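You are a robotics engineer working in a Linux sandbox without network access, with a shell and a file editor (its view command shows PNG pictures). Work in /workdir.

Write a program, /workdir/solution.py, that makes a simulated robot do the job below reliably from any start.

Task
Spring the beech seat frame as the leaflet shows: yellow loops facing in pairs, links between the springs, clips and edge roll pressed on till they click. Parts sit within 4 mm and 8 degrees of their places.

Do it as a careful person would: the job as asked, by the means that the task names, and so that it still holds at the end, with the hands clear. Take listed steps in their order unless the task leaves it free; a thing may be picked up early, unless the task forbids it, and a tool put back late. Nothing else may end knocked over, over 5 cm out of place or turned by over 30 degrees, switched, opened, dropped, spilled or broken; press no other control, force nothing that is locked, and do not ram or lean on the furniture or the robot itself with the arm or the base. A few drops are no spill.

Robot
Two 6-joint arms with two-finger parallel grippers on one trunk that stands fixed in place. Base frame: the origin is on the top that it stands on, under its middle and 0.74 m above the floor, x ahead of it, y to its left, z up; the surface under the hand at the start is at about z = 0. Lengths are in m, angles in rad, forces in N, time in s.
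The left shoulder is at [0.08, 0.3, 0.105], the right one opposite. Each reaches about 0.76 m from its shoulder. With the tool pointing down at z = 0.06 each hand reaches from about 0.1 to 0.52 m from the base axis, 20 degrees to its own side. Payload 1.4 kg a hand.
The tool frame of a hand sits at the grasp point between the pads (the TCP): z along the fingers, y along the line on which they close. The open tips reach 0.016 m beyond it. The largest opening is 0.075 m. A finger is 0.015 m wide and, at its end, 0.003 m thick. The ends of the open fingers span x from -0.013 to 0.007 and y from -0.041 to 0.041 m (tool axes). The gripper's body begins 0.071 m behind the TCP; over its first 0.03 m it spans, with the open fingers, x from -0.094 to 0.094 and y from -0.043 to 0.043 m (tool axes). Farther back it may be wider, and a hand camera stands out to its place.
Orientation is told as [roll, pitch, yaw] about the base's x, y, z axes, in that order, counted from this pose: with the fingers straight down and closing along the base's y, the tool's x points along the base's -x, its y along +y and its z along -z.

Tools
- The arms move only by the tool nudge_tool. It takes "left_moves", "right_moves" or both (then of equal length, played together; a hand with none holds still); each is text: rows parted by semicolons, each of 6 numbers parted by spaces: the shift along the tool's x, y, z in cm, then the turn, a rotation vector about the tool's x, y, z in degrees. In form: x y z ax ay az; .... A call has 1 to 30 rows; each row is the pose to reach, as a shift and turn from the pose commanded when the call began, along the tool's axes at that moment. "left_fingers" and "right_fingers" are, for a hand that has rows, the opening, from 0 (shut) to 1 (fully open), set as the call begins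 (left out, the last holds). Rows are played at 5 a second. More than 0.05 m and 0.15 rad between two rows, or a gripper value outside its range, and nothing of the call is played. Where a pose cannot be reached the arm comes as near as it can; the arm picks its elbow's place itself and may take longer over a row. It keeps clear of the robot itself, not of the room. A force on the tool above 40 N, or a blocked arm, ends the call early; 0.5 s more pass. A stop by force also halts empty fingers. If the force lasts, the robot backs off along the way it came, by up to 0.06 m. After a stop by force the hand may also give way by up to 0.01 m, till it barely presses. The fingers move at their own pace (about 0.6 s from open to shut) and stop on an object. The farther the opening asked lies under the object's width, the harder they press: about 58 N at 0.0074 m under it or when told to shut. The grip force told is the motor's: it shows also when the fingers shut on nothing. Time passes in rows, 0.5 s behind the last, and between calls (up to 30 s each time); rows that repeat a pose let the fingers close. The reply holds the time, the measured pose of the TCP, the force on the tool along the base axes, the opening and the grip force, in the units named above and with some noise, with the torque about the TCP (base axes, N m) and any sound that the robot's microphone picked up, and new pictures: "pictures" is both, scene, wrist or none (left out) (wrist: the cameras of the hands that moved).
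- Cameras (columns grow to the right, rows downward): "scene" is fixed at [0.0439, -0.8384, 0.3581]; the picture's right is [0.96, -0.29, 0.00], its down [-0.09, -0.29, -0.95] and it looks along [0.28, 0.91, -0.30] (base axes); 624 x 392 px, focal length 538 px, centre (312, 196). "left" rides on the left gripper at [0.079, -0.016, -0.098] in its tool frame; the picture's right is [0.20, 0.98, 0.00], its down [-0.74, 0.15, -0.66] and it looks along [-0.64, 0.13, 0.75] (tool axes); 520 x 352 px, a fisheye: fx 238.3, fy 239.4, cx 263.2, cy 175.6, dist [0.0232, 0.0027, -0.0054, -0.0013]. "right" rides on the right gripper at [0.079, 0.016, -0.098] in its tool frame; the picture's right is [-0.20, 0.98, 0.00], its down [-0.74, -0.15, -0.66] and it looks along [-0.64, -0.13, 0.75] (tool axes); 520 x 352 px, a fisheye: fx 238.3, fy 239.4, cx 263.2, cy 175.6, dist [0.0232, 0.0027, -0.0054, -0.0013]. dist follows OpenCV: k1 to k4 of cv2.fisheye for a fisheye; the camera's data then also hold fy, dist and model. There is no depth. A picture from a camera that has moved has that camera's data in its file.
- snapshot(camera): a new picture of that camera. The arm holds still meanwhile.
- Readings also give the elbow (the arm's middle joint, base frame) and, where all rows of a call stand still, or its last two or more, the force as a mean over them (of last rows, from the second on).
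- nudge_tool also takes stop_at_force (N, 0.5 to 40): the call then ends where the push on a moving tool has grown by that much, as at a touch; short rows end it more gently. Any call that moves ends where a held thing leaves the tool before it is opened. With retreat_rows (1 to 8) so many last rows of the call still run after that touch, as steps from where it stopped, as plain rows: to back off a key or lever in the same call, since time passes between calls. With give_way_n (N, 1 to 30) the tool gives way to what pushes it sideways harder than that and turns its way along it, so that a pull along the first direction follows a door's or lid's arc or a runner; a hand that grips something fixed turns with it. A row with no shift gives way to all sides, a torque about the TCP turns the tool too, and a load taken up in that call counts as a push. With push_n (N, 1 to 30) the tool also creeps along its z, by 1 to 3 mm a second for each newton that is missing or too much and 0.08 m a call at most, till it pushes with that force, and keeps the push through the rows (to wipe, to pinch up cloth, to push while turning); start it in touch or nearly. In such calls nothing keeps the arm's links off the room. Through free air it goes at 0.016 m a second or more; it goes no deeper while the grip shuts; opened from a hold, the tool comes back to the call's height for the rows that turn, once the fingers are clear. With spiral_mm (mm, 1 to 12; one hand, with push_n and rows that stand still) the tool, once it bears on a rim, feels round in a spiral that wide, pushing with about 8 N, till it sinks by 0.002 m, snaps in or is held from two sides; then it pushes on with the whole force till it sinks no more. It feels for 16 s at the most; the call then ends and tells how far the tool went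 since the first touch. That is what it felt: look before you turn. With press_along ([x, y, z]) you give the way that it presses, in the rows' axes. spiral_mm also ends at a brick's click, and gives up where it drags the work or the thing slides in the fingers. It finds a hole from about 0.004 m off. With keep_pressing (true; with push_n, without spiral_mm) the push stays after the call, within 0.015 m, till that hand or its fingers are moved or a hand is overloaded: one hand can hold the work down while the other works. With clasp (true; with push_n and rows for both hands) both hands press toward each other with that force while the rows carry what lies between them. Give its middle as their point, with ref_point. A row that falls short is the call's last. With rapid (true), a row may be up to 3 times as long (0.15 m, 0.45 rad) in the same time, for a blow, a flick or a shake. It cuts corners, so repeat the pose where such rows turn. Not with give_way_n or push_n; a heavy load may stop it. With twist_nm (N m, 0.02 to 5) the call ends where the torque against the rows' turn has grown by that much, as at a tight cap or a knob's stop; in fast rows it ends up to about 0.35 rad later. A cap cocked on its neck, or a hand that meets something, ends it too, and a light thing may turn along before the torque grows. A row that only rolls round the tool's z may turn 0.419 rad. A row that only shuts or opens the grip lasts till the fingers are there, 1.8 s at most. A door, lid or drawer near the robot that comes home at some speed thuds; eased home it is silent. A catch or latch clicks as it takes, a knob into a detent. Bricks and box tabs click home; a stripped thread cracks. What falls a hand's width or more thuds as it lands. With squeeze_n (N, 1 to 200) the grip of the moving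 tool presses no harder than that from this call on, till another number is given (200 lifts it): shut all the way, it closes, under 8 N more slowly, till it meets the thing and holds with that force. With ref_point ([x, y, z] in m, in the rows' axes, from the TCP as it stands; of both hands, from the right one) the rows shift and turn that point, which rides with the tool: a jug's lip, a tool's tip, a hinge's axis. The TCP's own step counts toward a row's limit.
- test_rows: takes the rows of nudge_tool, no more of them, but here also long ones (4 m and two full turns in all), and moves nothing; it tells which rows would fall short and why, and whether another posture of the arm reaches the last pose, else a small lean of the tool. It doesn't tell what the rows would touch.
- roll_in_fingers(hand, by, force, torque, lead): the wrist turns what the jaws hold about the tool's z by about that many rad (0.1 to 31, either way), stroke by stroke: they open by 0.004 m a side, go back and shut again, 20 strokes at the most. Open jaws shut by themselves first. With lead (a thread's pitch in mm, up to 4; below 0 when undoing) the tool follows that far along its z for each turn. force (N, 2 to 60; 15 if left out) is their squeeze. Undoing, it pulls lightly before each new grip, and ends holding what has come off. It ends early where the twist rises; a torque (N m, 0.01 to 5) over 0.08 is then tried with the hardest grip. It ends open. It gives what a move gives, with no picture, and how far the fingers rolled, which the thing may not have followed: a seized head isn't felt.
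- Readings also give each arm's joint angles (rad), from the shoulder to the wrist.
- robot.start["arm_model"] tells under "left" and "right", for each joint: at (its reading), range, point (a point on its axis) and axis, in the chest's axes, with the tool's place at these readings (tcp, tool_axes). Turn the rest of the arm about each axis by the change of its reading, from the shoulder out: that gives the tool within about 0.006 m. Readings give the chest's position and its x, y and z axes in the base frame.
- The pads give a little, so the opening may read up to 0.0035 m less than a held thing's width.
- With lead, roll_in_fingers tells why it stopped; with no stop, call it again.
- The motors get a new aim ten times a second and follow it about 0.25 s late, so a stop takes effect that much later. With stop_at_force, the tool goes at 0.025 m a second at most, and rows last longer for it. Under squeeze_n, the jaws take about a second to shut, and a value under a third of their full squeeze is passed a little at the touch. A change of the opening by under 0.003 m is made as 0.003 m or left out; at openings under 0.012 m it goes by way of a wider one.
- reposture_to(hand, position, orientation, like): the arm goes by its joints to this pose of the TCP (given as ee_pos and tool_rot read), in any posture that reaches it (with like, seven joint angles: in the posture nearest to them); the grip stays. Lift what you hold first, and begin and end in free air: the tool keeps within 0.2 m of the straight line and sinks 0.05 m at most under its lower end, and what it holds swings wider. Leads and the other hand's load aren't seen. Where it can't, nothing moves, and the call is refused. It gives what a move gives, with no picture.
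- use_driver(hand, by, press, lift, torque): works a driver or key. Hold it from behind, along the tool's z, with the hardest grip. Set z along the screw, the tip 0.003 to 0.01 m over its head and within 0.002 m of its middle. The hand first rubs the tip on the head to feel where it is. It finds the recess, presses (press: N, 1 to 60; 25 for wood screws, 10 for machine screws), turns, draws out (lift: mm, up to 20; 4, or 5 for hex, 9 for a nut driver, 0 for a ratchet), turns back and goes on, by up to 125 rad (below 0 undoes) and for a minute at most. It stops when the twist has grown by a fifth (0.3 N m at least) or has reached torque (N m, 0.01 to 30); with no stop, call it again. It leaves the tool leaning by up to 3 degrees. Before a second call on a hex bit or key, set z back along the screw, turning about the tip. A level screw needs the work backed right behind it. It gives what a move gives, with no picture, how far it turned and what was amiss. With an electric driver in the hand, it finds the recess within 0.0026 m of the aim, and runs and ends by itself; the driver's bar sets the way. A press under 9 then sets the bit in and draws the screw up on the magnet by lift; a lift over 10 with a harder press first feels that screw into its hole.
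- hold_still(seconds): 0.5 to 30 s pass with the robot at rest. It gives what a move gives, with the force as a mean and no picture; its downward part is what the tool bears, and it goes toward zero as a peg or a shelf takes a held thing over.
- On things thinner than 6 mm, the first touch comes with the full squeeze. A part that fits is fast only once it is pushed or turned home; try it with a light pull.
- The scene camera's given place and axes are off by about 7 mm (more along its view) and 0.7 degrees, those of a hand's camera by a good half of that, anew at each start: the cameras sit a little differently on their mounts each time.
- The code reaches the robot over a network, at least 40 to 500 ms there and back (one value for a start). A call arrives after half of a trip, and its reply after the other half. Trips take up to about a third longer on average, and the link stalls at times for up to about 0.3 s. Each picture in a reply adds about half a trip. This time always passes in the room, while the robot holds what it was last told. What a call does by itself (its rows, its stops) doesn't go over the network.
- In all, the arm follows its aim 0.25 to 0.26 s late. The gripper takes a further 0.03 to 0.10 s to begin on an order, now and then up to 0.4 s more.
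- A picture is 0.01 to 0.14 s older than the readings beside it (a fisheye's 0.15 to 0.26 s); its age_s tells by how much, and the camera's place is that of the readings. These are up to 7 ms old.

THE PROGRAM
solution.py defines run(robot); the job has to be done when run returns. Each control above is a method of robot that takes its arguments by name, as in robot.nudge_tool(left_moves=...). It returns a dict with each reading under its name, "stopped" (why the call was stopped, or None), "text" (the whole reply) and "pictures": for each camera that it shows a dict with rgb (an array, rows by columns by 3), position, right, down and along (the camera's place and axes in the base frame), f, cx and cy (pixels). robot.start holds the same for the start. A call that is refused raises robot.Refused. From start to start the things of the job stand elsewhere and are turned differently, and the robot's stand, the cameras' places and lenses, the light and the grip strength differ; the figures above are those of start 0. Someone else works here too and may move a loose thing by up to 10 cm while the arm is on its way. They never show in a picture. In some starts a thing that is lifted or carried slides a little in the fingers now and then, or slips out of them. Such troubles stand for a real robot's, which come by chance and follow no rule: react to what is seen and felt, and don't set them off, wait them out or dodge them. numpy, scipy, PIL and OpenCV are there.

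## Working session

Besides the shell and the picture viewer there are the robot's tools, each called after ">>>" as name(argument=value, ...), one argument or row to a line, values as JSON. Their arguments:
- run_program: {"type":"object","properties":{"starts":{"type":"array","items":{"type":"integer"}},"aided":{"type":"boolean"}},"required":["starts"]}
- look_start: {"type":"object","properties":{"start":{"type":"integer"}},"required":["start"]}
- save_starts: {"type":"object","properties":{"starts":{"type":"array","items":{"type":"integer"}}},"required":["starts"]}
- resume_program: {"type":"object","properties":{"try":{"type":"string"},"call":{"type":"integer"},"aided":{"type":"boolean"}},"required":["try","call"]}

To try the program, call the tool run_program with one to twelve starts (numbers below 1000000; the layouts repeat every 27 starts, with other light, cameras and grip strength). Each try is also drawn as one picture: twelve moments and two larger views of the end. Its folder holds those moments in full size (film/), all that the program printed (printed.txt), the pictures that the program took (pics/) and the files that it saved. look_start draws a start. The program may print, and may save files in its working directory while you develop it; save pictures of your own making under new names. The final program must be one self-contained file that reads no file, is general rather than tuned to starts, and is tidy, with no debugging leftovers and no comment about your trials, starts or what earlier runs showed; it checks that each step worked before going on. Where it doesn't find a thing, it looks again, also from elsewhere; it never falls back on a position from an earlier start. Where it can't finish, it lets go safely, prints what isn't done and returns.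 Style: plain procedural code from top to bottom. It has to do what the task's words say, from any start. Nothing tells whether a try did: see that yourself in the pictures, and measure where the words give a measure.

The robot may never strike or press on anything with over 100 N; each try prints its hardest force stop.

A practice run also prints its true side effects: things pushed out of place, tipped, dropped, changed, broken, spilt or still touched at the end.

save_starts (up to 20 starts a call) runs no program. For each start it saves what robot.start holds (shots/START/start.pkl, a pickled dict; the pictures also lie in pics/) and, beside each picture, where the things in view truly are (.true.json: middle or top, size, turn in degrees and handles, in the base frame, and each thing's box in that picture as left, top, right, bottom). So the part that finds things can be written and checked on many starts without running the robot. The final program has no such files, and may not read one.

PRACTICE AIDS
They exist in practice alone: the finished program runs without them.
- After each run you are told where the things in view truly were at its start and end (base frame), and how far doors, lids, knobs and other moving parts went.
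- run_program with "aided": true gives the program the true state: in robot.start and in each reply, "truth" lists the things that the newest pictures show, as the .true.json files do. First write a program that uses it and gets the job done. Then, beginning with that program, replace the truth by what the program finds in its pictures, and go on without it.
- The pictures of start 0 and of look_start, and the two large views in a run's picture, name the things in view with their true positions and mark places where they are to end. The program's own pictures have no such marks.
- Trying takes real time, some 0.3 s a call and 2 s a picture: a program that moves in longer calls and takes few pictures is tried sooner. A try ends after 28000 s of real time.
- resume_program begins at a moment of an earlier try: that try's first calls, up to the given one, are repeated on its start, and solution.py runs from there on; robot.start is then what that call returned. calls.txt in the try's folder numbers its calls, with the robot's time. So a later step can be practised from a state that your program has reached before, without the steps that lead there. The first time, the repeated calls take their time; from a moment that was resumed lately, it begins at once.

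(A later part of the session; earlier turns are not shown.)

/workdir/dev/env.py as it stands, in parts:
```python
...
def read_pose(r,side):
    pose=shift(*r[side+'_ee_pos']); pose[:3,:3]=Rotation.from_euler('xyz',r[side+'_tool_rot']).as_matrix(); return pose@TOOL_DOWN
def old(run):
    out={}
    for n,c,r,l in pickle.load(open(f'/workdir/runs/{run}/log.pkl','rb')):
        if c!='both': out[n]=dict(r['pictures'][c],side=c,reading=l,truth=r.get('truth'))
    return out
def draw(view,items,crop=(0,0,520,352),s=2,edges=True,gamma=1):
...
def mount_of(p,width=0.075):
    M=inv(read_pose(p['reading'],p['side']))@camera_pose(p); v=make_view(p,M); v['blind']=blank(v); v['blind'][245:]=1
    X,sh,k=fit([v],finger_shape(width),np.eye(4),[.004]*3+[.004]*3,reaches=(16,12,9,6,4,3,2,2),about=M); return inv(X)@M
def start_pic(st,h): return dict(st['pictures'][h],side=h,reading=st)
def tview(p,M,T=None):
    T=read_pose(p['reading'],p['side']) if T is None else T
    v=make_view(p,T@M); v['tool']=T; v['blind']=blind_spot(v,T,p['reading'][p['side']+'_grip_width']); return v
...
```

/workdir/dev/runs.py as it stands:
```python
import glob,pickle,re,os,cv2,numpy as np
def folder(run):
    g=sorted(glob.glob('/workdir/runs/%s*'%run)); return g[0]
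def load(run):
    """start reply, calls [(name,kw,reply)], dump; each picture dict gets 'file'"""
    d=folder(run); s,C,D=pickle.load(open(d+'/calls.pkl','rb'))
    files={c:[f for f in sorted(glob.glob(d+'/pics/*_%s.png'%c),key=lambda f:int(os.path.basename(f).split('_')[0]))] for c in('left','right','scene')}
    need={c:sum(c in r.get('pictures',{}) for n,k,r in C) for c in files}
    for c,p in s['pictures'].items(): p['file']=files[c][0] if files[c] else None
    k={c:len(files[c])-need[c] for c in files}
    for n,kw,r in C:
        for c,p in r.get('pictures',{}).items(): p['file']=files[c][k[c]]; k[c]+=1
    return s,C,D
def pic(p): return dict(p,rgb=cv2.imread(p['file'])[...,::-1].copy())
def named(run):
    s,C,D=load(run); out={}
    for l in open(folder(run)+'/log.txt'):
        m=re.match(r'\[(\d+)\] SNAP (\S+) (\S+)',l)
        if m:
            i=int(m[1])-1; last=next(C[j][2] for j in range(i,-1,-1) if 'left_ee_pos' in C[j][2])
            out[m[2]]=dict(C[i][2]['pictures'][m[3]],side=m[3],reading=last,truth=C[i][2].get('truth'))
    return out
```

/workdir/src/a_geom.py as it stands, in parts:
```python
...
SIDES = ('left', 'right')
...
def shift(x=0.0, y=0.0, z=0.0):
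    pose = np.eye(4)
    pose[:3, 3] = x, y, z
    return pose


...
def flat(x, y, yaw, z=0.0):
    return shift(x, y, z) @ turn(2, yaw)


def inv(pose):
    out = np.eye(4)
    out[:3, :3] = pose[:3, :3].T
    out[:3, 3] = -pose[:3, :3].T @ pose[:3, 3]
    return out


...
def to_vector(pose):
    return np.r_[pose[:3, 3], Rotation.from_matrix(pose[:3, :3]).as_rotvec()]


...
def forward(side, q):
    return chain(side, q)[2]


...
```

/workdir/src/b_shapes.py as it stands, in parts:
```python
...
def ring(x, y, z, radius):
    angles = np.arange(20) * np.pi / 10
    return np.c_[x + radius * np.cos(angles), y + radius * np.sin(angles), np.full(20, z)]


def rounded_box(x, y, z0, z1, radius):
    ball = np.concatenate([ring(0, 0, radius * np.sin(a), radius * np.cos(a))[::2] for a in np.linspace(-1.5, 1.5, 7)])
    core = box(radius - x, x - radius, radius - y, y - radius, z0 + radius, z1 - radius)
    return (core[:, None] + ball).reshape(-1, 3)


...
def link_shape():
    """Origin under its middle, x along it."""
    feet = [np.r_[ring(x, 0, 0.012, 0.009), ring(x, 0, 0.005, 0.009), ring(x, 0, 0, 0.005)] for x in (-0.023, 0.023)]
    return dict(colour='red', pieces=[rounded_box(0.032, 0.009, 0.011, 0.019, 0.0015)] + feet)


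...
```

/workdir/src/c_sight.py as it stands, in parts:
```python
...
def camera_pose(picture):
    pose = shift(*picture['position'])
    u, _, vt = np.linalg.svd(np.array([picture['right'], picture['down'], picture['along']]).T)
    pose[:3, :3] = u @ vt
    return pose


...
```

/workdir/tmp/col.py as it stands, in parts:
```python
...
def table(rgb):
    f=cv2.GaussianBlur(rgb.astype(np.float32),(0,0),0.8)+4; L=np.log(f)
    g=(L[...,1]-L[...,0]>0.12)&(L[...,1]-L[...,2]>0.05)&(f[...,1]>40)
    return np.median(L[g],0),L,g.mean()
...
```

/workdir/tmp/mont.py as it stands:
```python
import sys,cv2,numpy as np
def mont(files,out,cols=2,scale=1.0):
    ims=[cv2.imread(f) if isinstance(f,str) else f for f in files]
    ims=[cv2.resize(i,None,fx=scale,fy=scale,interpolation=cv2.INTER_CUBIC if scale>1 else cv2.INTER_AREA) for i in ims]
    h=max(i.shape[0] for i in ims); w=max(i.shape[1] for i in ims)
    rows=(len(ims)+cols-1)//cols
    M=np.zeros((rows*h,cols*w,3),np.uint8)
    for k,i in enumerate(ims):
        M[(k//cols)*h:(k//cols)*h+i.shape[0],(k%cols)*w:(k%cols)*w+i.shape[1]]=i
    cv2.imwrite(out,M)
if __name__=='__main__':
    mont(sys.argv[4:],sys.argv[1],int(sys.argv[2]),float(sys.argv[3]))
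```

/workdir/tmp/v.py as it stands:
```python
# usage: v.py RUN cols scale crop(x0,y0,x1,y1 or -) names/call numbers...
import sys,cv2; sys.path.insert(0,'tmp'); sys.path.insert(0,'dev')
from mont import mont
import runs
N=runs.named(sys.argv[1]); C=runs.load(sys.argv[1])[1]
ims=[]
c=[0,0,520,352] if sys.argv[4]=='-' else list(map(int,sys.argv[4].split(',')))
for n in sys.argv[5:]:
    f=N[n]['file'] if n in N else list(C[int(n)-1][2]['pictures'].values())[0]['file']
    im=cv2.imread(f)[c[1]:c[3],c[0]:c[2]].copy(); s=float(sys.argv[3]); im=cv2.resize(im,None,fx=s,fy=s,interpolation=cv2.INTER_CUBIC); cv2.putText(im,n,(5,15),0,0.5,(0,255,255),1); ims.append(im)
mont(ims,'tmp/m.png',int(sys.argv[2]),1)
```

View /workdir/start0/pics/000_scene.png

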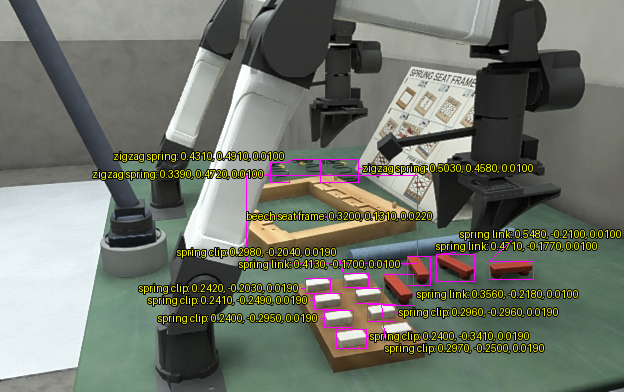

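```bash
cd /workdir; ls shots/0 shots/0/pics; python3 -c "
import json
for c in ('scene','left','right'):
    d=json.load(open([f for f in __import__('glob').glob('shots/0/pics/*%s.true.json'%c)][0]))
    print(c, json.dumps(d)[:1500])
"; cat tmp/collect.py
```

```text
shots/0:
pics
start.pkl

shots/0/pics:
000_left.json
000_left.png
000_left.true.json
000_right.json
000_right.png
000_right.true.json
000_scene.json
000_scene.png
000_scene.true.json
scene {"time_s": 0.0, "things": [{"name": "beech seat frame", "centre": [0.32, 0.131, 0.022], "size": [0.32, 0.3, 0.044], "yaw": 102.0, "tilt": 0, "foot_top_z": [0.0, 0.044], "box": [246, 175, 417, 263]}, {"name": "zigzag spring", "centre": [0.255, 0.474, 0.01], "size": [0.046, 0.227, 0.022], "yaw": -8.0, "tilt": 0, "foot_top_z": [-0.001, 0.021]}, {"name": "zigzag spring", "centre": [0.339, 0.472, 0.01], "size": [0.046, 0.227, 0.022], "yaw": 0.0, "tilt": 0, "foot_top_z": [-0.001, 0.021], "box": [270, 162, 289, 182]}, {"name": "zigzag spring", "centre": [0.431, 0.491, 0.01], "size": [0.046, 0.227, 0.022], "yaw": -179.0, "tilt": 0, "foot_top_z": [-0.001, 0.021], "box": [291, 159, 325, 175]}, {"name": "zigzag spring", "centre": [0.503, 0.458, 0.01], "size": [0.046, 0.227, 0.022], "yaw": -2.0, "tilt": 0, "foot_top_z": [-0.001, 0.021], "box": [320, 159, 358, 182]}, {"name": "spring link", "centre": [0.356, -0.218, 0.01], "size": [0.064, 0.018, 0.019], "yaw": -91.0, "tilt": 0, "foot_top_z": [0.0, 0.019], "box": [383, 274, 413, 305]}, {"name": "spring link", "centre": [0.413, -0.17, 0.01], "size": [0.064, 0.018, 0.019], "yaw": -102.0, "tilt": 0, "foot_top_z": [0.0, 0.019], "box": [407, 256, 430, 285]}, {"name": "spring link", "centre": [0.471, -0.177, 0.01], "size": [0.064, 0.018, 0.019], "yaw": -76.0, "tilt": 0, "foot_top_z": [0.0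, 0.019], "box": [436, 254, 474, 281]}, {"name": "spring link", "centre": [0.548, -0.21, 0.01], "size": [0.064, 0.018, 0.019], "yaw": 174.0, "tilt": 0, "foot_to
left {"time_s": 0.0, "things": [{"name": "beech seat frame", "centre": [0.32, 0.131, 0.022], "size": [0.32, 0.3, 0.044], "yaw": 102.0, "tilt": 0, "foot_top_z": [0.0, 0.044], "box": [-12, -101, 301, 160]}, {"name": "zigzag spring", "centre": [0.255, 0.474, 0.01], "size": [0.046, 0.227, 0.022], "yaw": -8.0, "tilt": 0, "foot_top_z": [-0.001, 0.021], "box": [362, -77, 529, 87]}, {"name": "zigzag spring", "centre": [0.339, 0.472, 0.01], "size": [0.046, 0.227, 0.022], "yaw": 0.0, "tilt": 0, "foot_top_z": [-0.001, 0.021], "box": [343, 24, 505, 125]}, {"name": "zigzag spring", "centre": [0.431, 0.491, 0.01], "size": [0.046, 0.227, 0.022], "yaw": -179.0, "tilt": 0, "foot_top_z": [-0.001, 0.021], "box": [335, 118, 477, 177]}, {"name": "zigzag spring", "centre": [0.503, 0.458, 0.01], "size": [0.046, 0.227, 0.022], "yaw": -2.0, "tilt": 0, "foot_top_z": [-0.001, 0.021], "box": [295, 162, 437, 217]}, {"name": "spring link", "centre": [0.356, -0.218, 0.01], "size": [0.064, 0.018, 0.019], "yaw": -91.0, "tilt": 0, "foot_top_z": [0.0, 0.019]}, {"name": "spring link", "centre": [0.413, -0.17, 0.01], "size": [0.064, 0.018, 0.019], "yaw": -102.0, "tilt": 0, "foot_top_z": [0.0, 0.019]}, {"name": "spring link", "centre": [0.471, -0.177, 0.01], "size": [0.064, 0.018, 0.019], "yaw": -76.0, "tilt": 0, "foot_top_z": [0.0, 0.019], "box": [-10, 112, 4, 131]}, {"name": "spring link", "centre": [0.548, -0.21, 0.01], "size": [0.064, 0.018, 0.019], "yaw": 174.0, "tilt": 0, "foot_top_z": [0.0, 0.019], "box": [-11,
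right {"time_s": 0.0, "things": [{"name": "beech seat frame", "centre": [0.32, 0.131, 0.022], "size": [0.32, 0.3, 0.044], "yaw": 102.0, "tilt": 0, "foot_top_z": [0.0, 0.044], "box": [405, -76, 538, 145]}, {"name": "zigzag spring", "centre": [0.255, 0.474, 0.01], "size": [0.046, 0.227, 0.022], "yaw": -8.0, "tilt": 0, "foot_top_z": [-0.001, 0.021]}, {"name": "zigzag spring", "centre": [0.339, 0.472, 0.01], "size": [0.046, 0.227, 0.022], "yaw": 0.0, "tilt": 0, "foot_top_z": [-0.001, 0.021]}, {"name": "zigzag spring", "centre": [0.431, 0.491, 0.01], "size": [0.046, 0.227, 0.022], "yaw": -179.0, "tilt": 0, "foot_top_z": [-0.001, 0.021]}, {"name": "zigzag spring", "centre": [0.503, 0.458, 0.01], "size": [0.046, 0.227, 0.022], "yaw": -2.0, "tilt": 0, "foot_top_z": [-0.001, 0.021]}, {"name": "spring link", "centre": [0.356, -0.218, 0.01], "size": [0.064, 0.018, 0.019], "yaw": -91.0, "tilt": 0, "foot_top_z": [0.0, 0.019], "box": [289, 8, 371, 51]}, {"name": "spring link", "centre": [0.413, -0.17, 0.01], "size": [0.064, 0.018, 0.019], "yaw": -102.0, "tilt": 0, "foot_top_z": [0.0, 0.019], "box": [347, 64, 412, 95]}, {"name": "spring link", "centre": [0.471, -0.177, 0.01], "size": [0.064, 0.018, 0.019], "yaw": -76.0, "tilt": 0, "foot_top_z": [0.0, 0.019], "box": [343, 108, 400, 149]}, {"name": "spring link", "centre": [0.548, -0.21, 0.01], "size": [0.064, 0.018, 0.019], "yaw": 174.0, "tilt": 0, "foot_top_z": [0.0, 0.019]}, {"name": "spring clip", "centre": [0.242, -0.203, 0.019], "size": [0.01
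import pickle, builtins
def log(*a): builtins.print(*a,file=open('log.txt','a'))
S={}
def rpy(T): return Rotation.from_matrix((T@TOOL_DOWN)[:3,:3]).as_euler('xyz')
def sync(robot,h,q):
    T=forward(h,q); S['last']=robot.reposture_to(hand=h,position=list(T[:3,3]),orientation=list(rpy(T))); S[h]=np.array(q)
def jmove(robot,h,q,hold=2,**kw):
    assert margin(q)>0,q
    q0=S[h]; P=[forward(h,q0+(q-q0)*t) for t in np.linspace(0,1,11)]
    d=[to_vector(inv(a)@b) for a,b in zip(P,P[1:])]
    n=max(1,int(np.ceil(10*max(max(length(v[:3])/0.045,length(v[3:])/0.135) for v in d))))
    qs=[q0+(q-q0)*k/n for k in range(1,n+1)]+[q]*hold
    while qs:
        part,qs=qs[:30],qs[30:]; T0=inv(forward(h,S[h]))
        txt='; '.join(' '.join('%.4f'%x for x in to_vector(T0@forward(h,a))*np.r_[[100]*3,[180/np.pi]*3]) for a in part)
        r=S['last']=robot.nudge_tool(**{h+'_moves':txt},**kw); S[h]=part[-1]
        if r['stopped'] or 'out of reach' in r['text']: log('PROBLEM',r['text']); sync(robot,h,q); break
def snap(robot,h,name):
    r=robot.snapshot(camera=h); S['log'].append((name,h,r,dict(S['last'],qcmd=S[h])))
def tool(p,yaw,lean=0,dir=0):
    return shift(*p)@turn(2,dir)@turn(1,-lean)@turn(2,yaw-dir)@TOOL_DOWN
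def look(robot,h,t,yaw,z,name):
    rad=np.arctan2(*(t-BASE[h])[1::-1])
    for l in np.radians(np.arange(0,33,3)):
        q=inverse(h,tool(t+[0,0,z],yaw,l,rad))
        if margin(q)>0.06: break
    else: return False
    hi=None
    for dz in (0.05,0.03,0.0):
        hi=inverse(h,shift(0,0,dz)@forward(h,q))
        if margin(hi)>0.01: break
    jmove(robot,h,hi,hold=0); jmove(robot,h,q); snap(robot,h,name); jmove(robot,h,hi,hold=0); return True
def run(robot):
    S['log']=[('start','both',robot.start,robot.start)]; T=robot.start['truth']; rng=np.random.default_rng(0)
    F=T[0]; Fp=flat(*F['centre'][:2],np.radians(F['yaw']))@shift(0,0.01,0)
    for h in SIDES:
        sg=-MIRROR[h]
        sync(robot,h,inverse(h,tool((0.3,sg*0.36,0.15),0)))
        for i,o in enumerate((0.7,0.4,0.2,0.0,1.0)):
            jmove(robot,h,S[h],hold=3,**{h+'_fingers':o}); snap(robot,h,h[0]+'_fing%d'%i)
        for i,(az,roll) in enumerate([(55,-90),(0,-90),(-45,-90),(-40,0),(30,0)]):
            az*=sg; roll*=sg
            R=turn(2,np.radians(az))@turn(1,-np.radians(22))@turn(2,np.radians(roll))@turn(1,np.radians(22 if roll else 0))@TOOL_DOWN
            W=np.array([0.06,sg*0.3,0])+apply(turn(2,np.radians(az)),np.array([0.25 if roll else 0.17,0,0.43 if roll else 0.37]))
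            q=inverse(h,shift(*W)@R@shift(*WRIST_TO_TCP))
            jmove(robot,h,q); snap(robot,h,h[0]+'_survey%d'%i)
        jmove(robot,h,inverse(h,tool((0.3,sg*0.25,0.16),0)))
        k=0
        for (u,v) in [(0.06,0.11),(-0.06,0.11),(-0.06,-0.11),(0.06,-0.11)]:
            t=apply(Fp,np.array([u,v,0.032])); rad=np.arctan2(*(t-BASE[h])[1::-1])
            if not 0.17<length((t-BASE[h])[:2])<0.58: continue
            for yaw in sorted(wrap(yaw_of(Fp)+np.arange(4)*np.pi/2-rad)):
                if abs(yaw)<1.9 and look(robot,h,t,yaw+rad,0.05,h[0]+'_frame%d'%k): k+=1
        t=apply(Fp,np.array([0,0,0.1]))*[1,1,1]*0.6+0.4*np.array([0.3,sg*0.3,0.1]); rad=np.arctan2(*(t-BASE[h])[1::-1])
        q=inverse(h,tool(t,rad,0.15,rad)); jmove(robot,h,q)
        for i,s in enumerate([[1,1,1,1,1,1],[-1,-1,-1,-1,-1,-1],[1,-1,1,-1,1,-1],[-1,1,-1,1,-1,1]]):
            jmove(robot,h,q+np.array(s)*0.04,hold=0); jmove(robot,h,q); snap(robot,h,h[0]+'_lash%d'%i)
        jmove(robot,h,inverse(h,tool((0.3,sg*0.3,0.16),0)))
        for n in (['zigzag spring'] if h=='left' else ['spring link','spring clip']):
            L=[t for t in T if t['name']==n]
            for k,t in enumerate([L[0],L[-1]]):
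                c=np.array(t['centre']); rad=np.arctan2(*(c-BASE[h])[1::-1])
                yaw=np.radians(t['yaw']+(90 if 'clip' in n else 0)); yaw=rad+wrap(yaw-rad,np.pi)
                look(robot,h,c,yaw,0.06,h[0]+'_'+n.split()[1]+'%d'%k)
        jmove(robot,h,inverse(h,tool((0.25,sg*0.45,0.16),sg*0.6)))
    pickle.dump(S['log'],open('log.pkl','wb'))
```

```bash
cd /workdir; ls runs runs/007*/pics | head -120; ls tmp/*.png pics
```

```text
runs:
002_start1
004_start0
005_start27
005_start54
005_start81
006_start81
007_start81
008_start2
008_start81
009_start0
009_start1
009_start2
009_start3
009_start4
009_start9
010_start81
011_start0
011_start11
011_start2
011_start3
011_start4
012_start0
012_start11
012_start2
012_start3
012_start4
013_start81
014_start81
015_start81

runs/007_start81/pics:
000_left.json
000_left.png
000_right.json
000_right.png
000_scene.json
000_scene.png
002_left.json
002_left.png
004_left.json
004_left.png
007_left.json
007_left.png
009_left.json
009_left.png
011_left.json
011_left.png
014_left.json
014_left.png
016_left.json
016_left.png
018_left.json
018_left.png
022_left.json
022_left.png
024_left.json
024_left.png
027_left.json
027_left.png
029_left.json
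029_left.png
031_left.json
031_left.png
034_left.json
034_left.png
036_left.json
036_left.png
038_left.json
038_left.png
041_left.json
041_left.png
043_left.json
043_left.png
045_left.json
045_left.png
048_left.json
048_left.png
050_left.json
050_left.png
052_left.json
052_left.png
055_left.json
055_left.png
058_left.json
058_left.png
061_right.json
061_right.png
063_right.json
063_right.png
066_right.json
066_right.png
069_right.json
069_right.png
071_right.json
071_right.png
074_right.json
074_right.png
076_right.json
076_right.png
079_right.json
079_right.png
081_right.json
081_right.png
083_right.json
083_right.png
086_right.json
086_right.png
tmp/m.png

pics:
```

```bash
cd /workdir; python3 tmp/v.py 013 4 0.9 - clip_above clip_at clip_shut clip_lift clip_own clip_a clip_b clip_c link_above link_at link_shut link_lift
```

```text
(no output)
```

View /workdir/tmp/m.png

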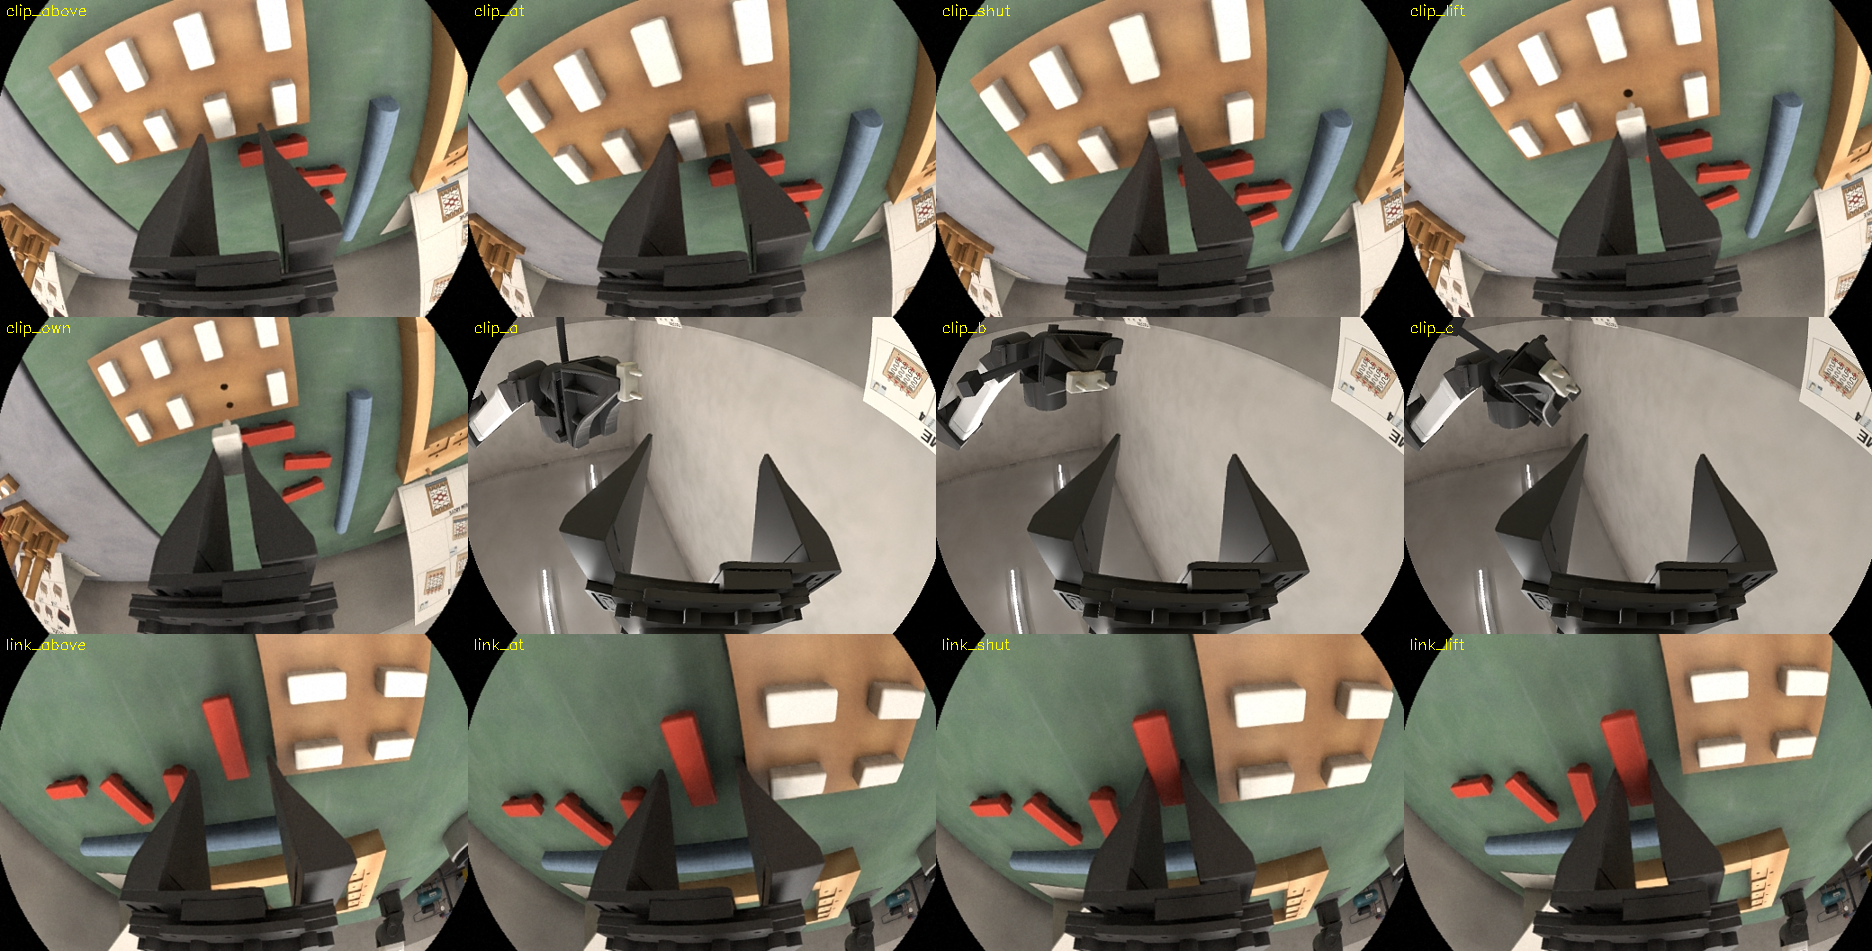

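```bash
cd /workdir; python3 tmp/mont.py tmp/m.png 5 0.7 $(ls runs/007_start81/pics/0[0-5]*_left.png | head -25)
```

```text
(no output)
```

View /workdir/tmp/m.png

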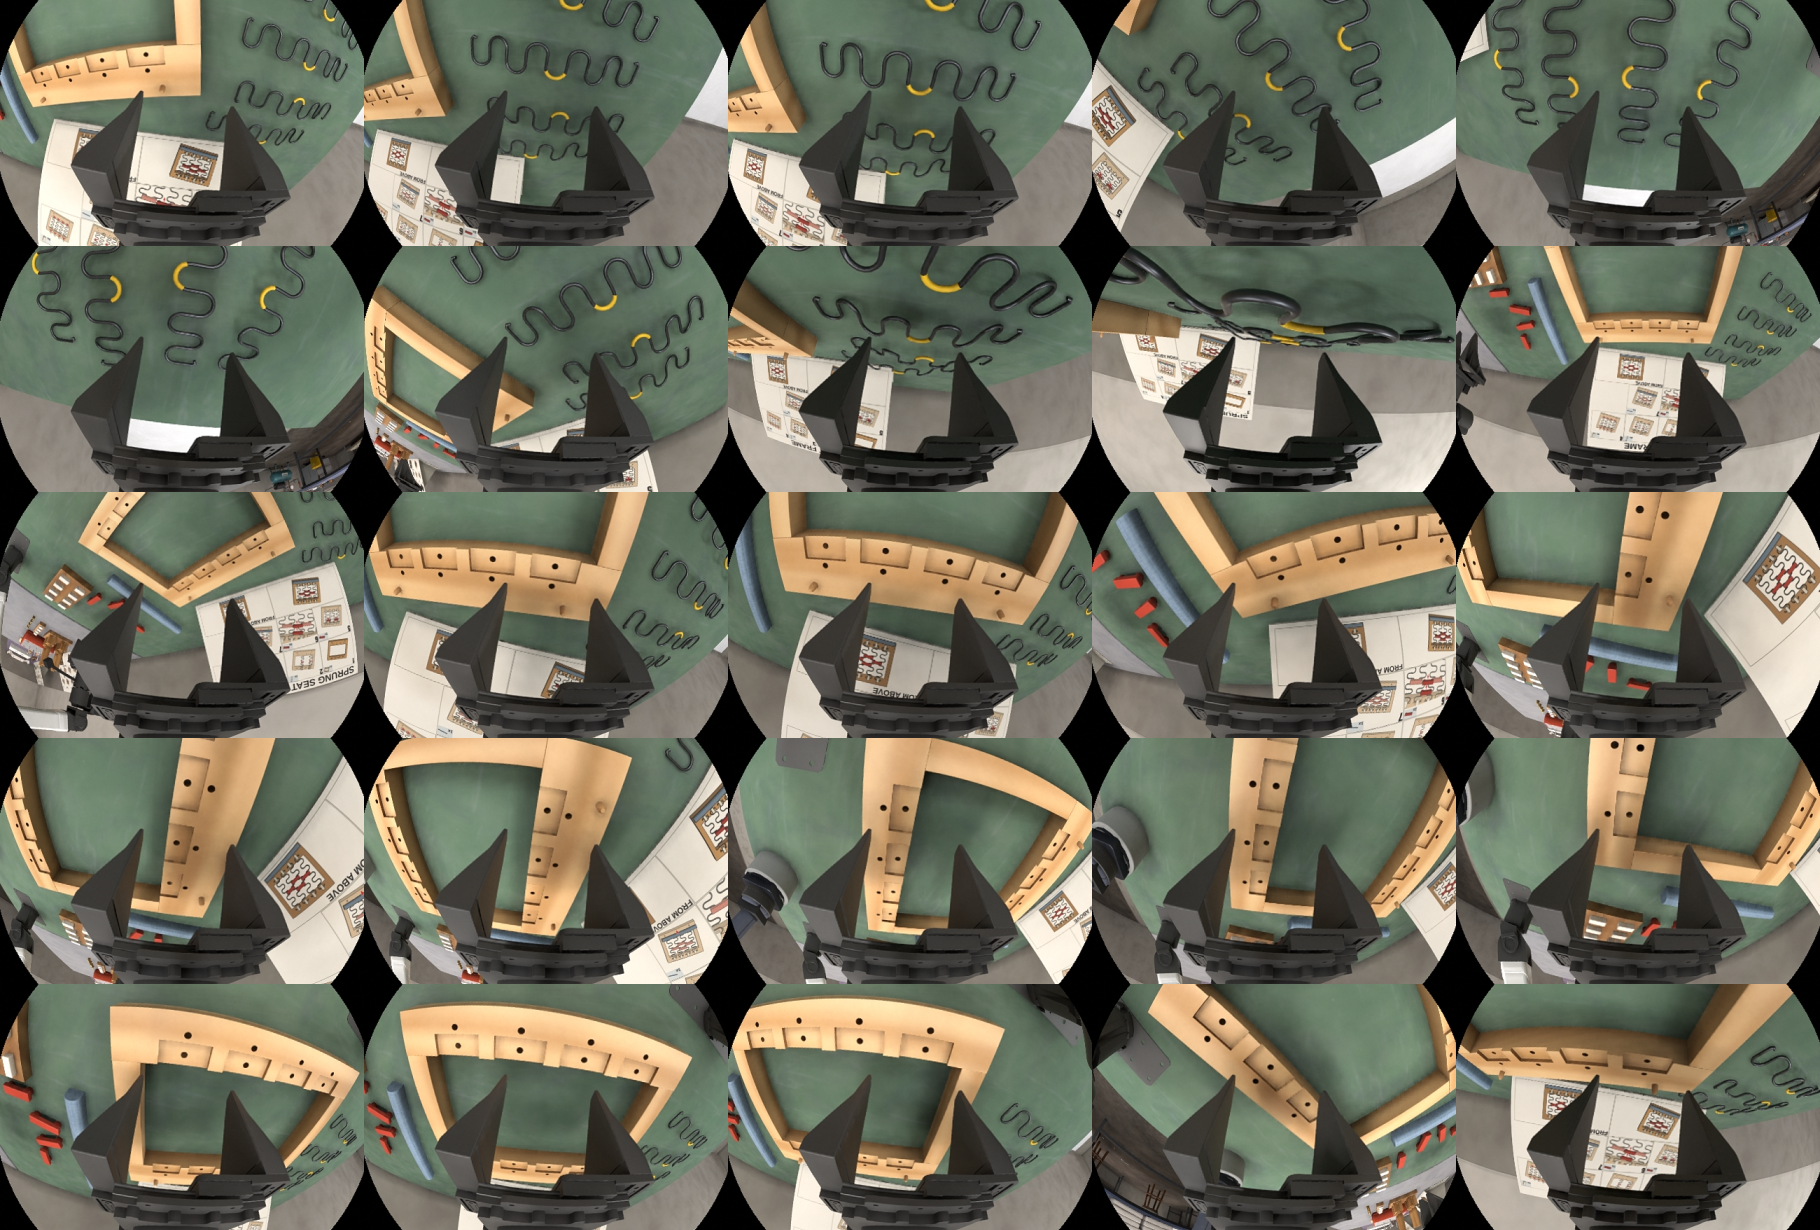

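```bash
cd /workdir
python3 - <<'E'
import re
s=open('src/b_shapes.py').read()
s=s.replace("""    feet = [np.r_[ring(x, 0, 0.012, 0.009), ring(x, 0, 0.005, 0.009), ring(x, 0, 0, 0.005)] for x in (-0.023, 0.023)]
    return dict(colour='red', pieces=[rounded_box(0.032, 0.009, 0.011, 0.019, 0.0015)] + feet)""","""    feet = [np.r_[ring(x, 0, 0.01, 0.008), ring(x, 0, 0.003, 0.008), ring(x, 0, 0, 0.006)] for x in (-0.0226, 0.0226)]
    return dict(colour='red', pieces=[rounded_box(0.032, 0.009, 0.0088, 0.019, 0.002)] + feet)""")
open('src/b_shapes.py','w').write(s)
E
cat > tmp/s2.py <<'E'
exec(open('/workdir/dev/env.py').read())
N={k:runs.pic(p) for k,p in runs.named('013').items()}; st=runs.load('013')[0]
M={h:mount_of(runs.pic(start_pic(st,h))) for h in SIDES}
cl=[t for t in st['truth'] if 'clip' in t['name']]; print([(t['centre'],t['yaw'],t['size'],t['foot_top_z']) for t in cl][:8]); print(set(t['name'] for n in N for t in N[n]['truth'] or []))
def mk(x):
    a,b,h,sx,sy,ca,cb,ch,rr,rb=x
    return dict(colour='wood',pieces=[rounded_box(a,b,0,h,rb)])
def slots(x): return [shift(i*x[3],j*x[4],x[2]) for i in(-1,1) for j in(-1.5,-.5,.5,1.5)]
def body(x): return dict(colour='white',pieces=[rounded_box(x[5],x[6],0,x[7],x[8])])
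x=np.array([50,95,20,28,46,16,8,12,1.5,0.5]); items=[]
X0=flat(0.2693,-0.2725,np.radians(-1))
for n in('clip_above','clip_at','clip_lift','clip_own','link_above','link_at','roll_look'):
    v=tview(N[n],M['right']); cov=[(body(x*1e-3),X0@s) for s in slots(x*1e-3)]
    X,sh,k=fit([v],mk(x*1e-3),X0,[.01]*3+[.04]*3,reaches=(18,12,9,6,4,3,3,2)); print(n,round(sh,2),k,to_vector(X)*1e3)
    items.append([v,X,()])
mont([draw(v,[(mk(x*1e-3),X)]+[(body(x*1e-3),X@s) for s in slots(x*1e-3)],s=1.2) for v,X,c in items[:6]],'tmp/m.png',3,1)
E
python3 tmp/s2.py
```

```text
[([0.242, -0.203, 0.019], -91.0, [0.016, 0.032, 0.026], [0.006, 0.032]), ([0.241, -0.249, 0.019], -91.0, [0.016, 0.032, 0.026], [0.006, 0.032]), ([0.24, -0.295, 0.019], -91.0, [0.016, 0.032, 0.026], [0.006, 0.032]), ([0.24, -0.341, 0.019], -91.0, [0.016, 0.032, 0.026], [0.006, 0.032]), ([0.298, -0.204, 0.019], -91.0, [0.016, 0.032, 0.026], [0.006, 0.032]), ([0.297, -0.25, 0.019], -91.0, [0.016, 0.032, 0.026], [0.006, 0.032]), ([0.296, -0.296, 0.019], -91.0, [0.016, 0.032, 0.026], [0.006, 0.032])]
{'beech seat frame', 'zigzag spring', 'spring link', 'spring clip'}
clip_above 0.57 137 [ 259.23 -264.88   14.56  -39.53   78.28    1.83]
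clip_at 0.51 127 [ 261.02 -248.12   11.62  -41.49   78.27    2.24]
clip_lift 0.67 154 [ 257.88 -282.71    4.08  102.29   84.92    9.86]
clip_own 0.66 127 [ 253.52 -283.31    5.12  146.13   82.2     8.47]
link_above 0.88 124 [ 275.02 -300.65   18.32  -41.64   60.19   -0.05]
link_at 0.63 81 [ 276.27 -299.61   16.05  -33.37   47.94   -1.3 ]
roll_look 0.59 41 [ 275.37 -272.61    0.32   -1.41    1.65    9.52]
```

View /workdir/tmp/m.png

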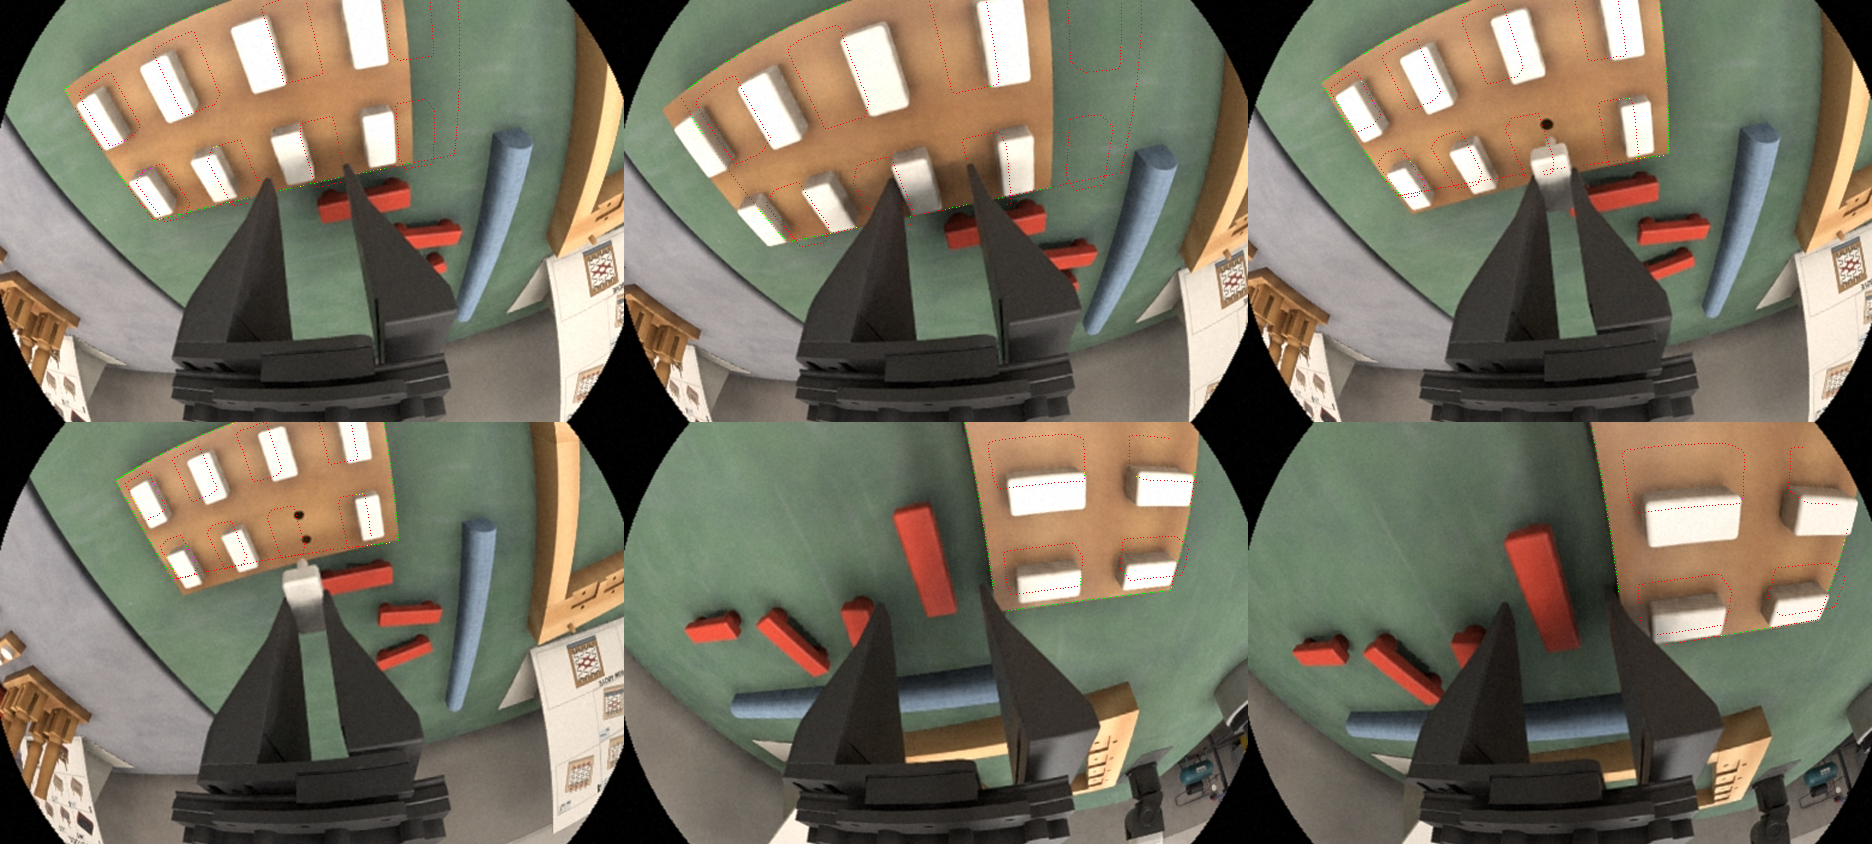

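```bash
cd /workdir; cat > tmp/t1.py <<'E'
exec(open('/workdir/dev/env.py').read())
N=old(sys.argv[1]); 
mont([N[h+'_survey%d'%i]['rgb'][...,::-1] for h in 'lr' for i in range(5)],'tmp/m.png',5,0.72)
for n in ('l_survey0','l_survey1','l_frame0','l_lash0','r_survey2','r_link0'):
    p=N[n]; print({k:v for k,v in p.items() if k in('position','right','age_s')}, to_vector(inv(read_pose(p['reading'],p['side']))@camera_pose(p))*1e3)
print(N['l_survey0']['reading']['left_ee_pos'],N['l_survey0']['reading']['left_tool_rot'])
E
python3 tmp/t1.py 012_start4
```

```text
{'position': array([0.09, 0.58, 0.4 ]), 'right': array([0.35, 0.83, 0.43]), 'age_s': 0.231} [  79.22  -16.29  -97.81 -603.9  -487.58 1303.28]
{'position': array([0.3 , 0.44, 0.4 ]), 'right': array([0.88, 0.19, 0.43]), 'age_s': 0.242} [  78.82  -16.73  -98.56 -600.46 -487.02 1302.9 ]
{'position': array([0.44, 0.32, 0.18]), 'right': array([ 0.99,  0.16, -0.01]), 'age_s': 0.246} [  78.8   -16.71  -98.08 -599.75 -486.58 1303.79]
{'position': array([0.26, 0.21, 0.18]), 'right': array([ 0.12,  0.99, -0.01]), 'age_s': 0.241} [  79.25  -16.15  -97.99 -601.61 -489.09 1304.46]
{'position': array([ 0.33, -0.23,  0.41]), 'right': array([-0.76, -0.49, -0.43]), 'age_s': 0.256} [  79.33   15.45  -97.4  -513.91 -632.96 1688.58]
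{'position': array([ 0.38, -0.17,  0.17]), 'right': array([0.91, 0.42, 0.01]), 'age_s': 0.228} [  78.1    17.41  -98.09 -516.35 -633.18 1690.39]
[0.1529, 0.6072, 0.2953] [0.399, 0.346, -0.462]
```

View /workdir/tmp/m.png

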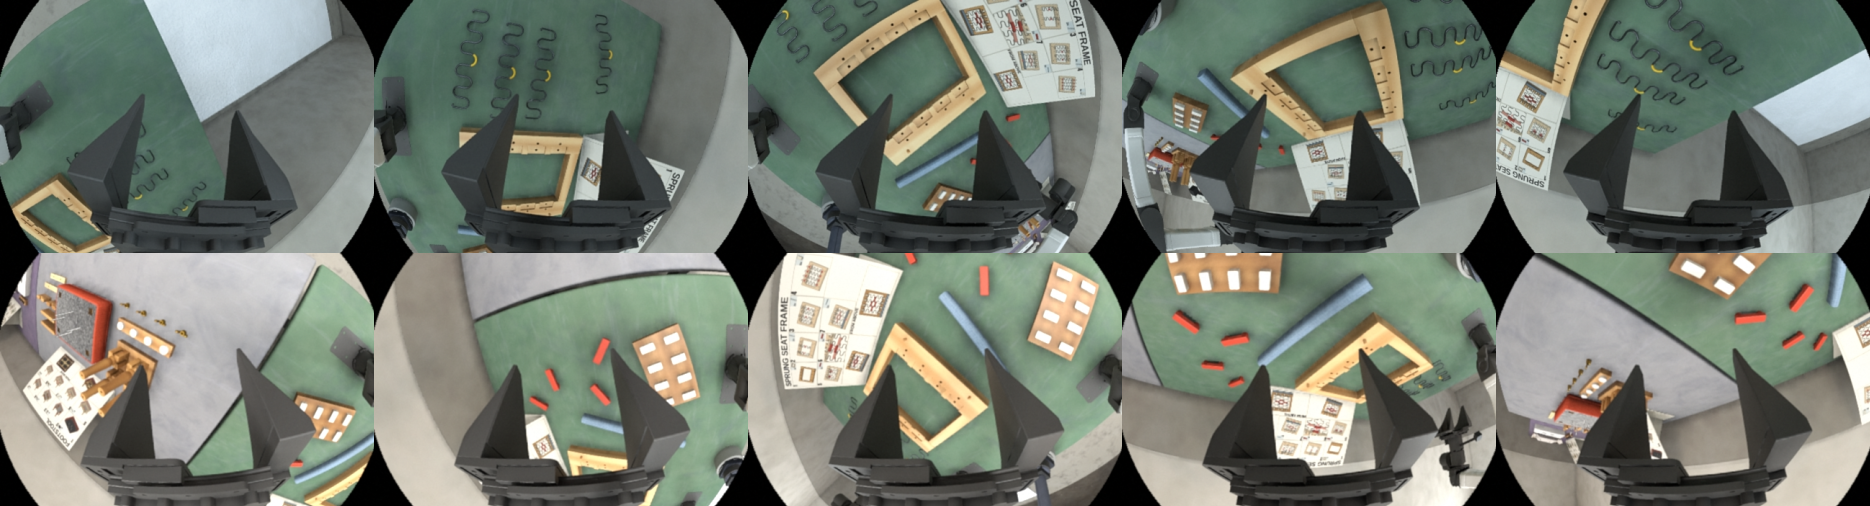

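```bash
cd /workdir; cat > tmp/t2.py <<'E'
exec(open('/workdir/dev/env.py').read())
for run in ('012_start4','012_start0'):
  N=old(run)
  for h in SIDES:
    L=[p for n,p in N.items() if p['side']==h and 'fing' not in n]
    A=[read_pose(p['reading'],h) for p in L]; B=[forward(h,np.array(p['reading'][h+'_joint angles'])) for p in L]; C=[camera_pose(p) for p in L]
    def sd(X,Y): 
        d=[inv(x)@y for x,y in zip(X,Y)]; return np.array([to_vector(e@inv(d[0])) for e in d]).std(0)*1e3
    print(run,h,len(L),'\n ee-joint',sd(A,B),'\n ee-cam',sd(A,C),'\n joint-cam',sd(B,C))
print(L[0]['position'].tolist(),L[0]['right'].tolist(),L[0]['reading'][h+'_joint angles'])
E
python3 tmp/t2.py
```

```text
012_start4 left 21 
 ee-joint [ 130.55   85.42   43.81  446.93  301.51 1394.77] 
 ee-cam [0.23 0.26 0.2  1.32 1.35 0.58] 
 joint-cam [  54.05   22.36   87.8   684.29 1266.26  405.08]
012_start4 right 17 
 ee-joint [134.17  94.49  35.14 309.54 253.16 874.89] 
 ee-cam [0.5  0.67 0.3  1.56 1.01 0.71] 
 joint-cam [ 49.79  27.14  96.37 403.74 825.1  286.14]
012_start0 left 19 
 ee-joint [110.61  78.01  34.25 273.13 239.73 838.82] 
 ee-cam [0.44 0.36 0.13 1.2  1.11 0.72] 
 joint-cam [ 52.6   20.92  73.66 426.18 758.78 279.81]
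012_start0 right 19 
 ee-joint [118.79  87.33  46.46 281.43 239.32 825.55] 
 ee-cam [0.37 0.53 0.26 0.95 1.07 0.7 ] 
 joint-cam [ 51.18  23.95 101.91 402.73 761.85 275.08]
[0.0857, -0.5751, 0.4056] [-0.3439, 0.8338, -0.4317] [-0.955, -0.049, 0.0, 1.318, 1.499, 1.946, -1.557]
```

```bash
cd /workdir; sed -i "s/np.array(p\['reading'\]\[h+'_joint angles'\])/np.delete(p['reading'][h+'_joint angles'],2)/" tmp/t2.py; python3 tmp/t2.py
```

```text
012_start4 left 21 
 ee-joint [0.22 0.21 0.2  1.04 0.71 0.9 ] 
 ee-cam [0.23 0.26 0.2  1.32 1.35 0.58] 
 joint-cam [0.21 0.32 0.22 0.96 1.22 0.76]
012_start4 right 17 
 ee-joint [0.24 0.23 0.24 0.78 0.79 0.96] 
 ee-cam [0.5  0.67 0.3  1.56 1.01 0.71] 
 joint-cam [0.62 0.64 0.3  1.66 1.21 0.88]
012_start0 left 19 
 ee-joint [0.27 0.2  0.21 1.02 0.95 0.94] 
 ee-cam [0.44 0.36 0.13 1.2  1.11 0.72] 
 joint-cam [0.48 0.38 0.23 1.3  1.28 1.06]
012_start0 right 19 
 ee-joint [0.17 0.22 0.25 0.9  0.79 1.09] 
 ee-cam [0.37 0.53 0.26 0.95 1.07 0.7 ] 
 joint-cam [0.44 0.54 0.31 1.12 1.39 0.81]
[0.0857, -0.5751, 0.4056] [-0.3439, 0.8338, -0.4317] [-0.955, -0.049, 0.0, 1.318, 1.499, 1.946, -1.557]
```

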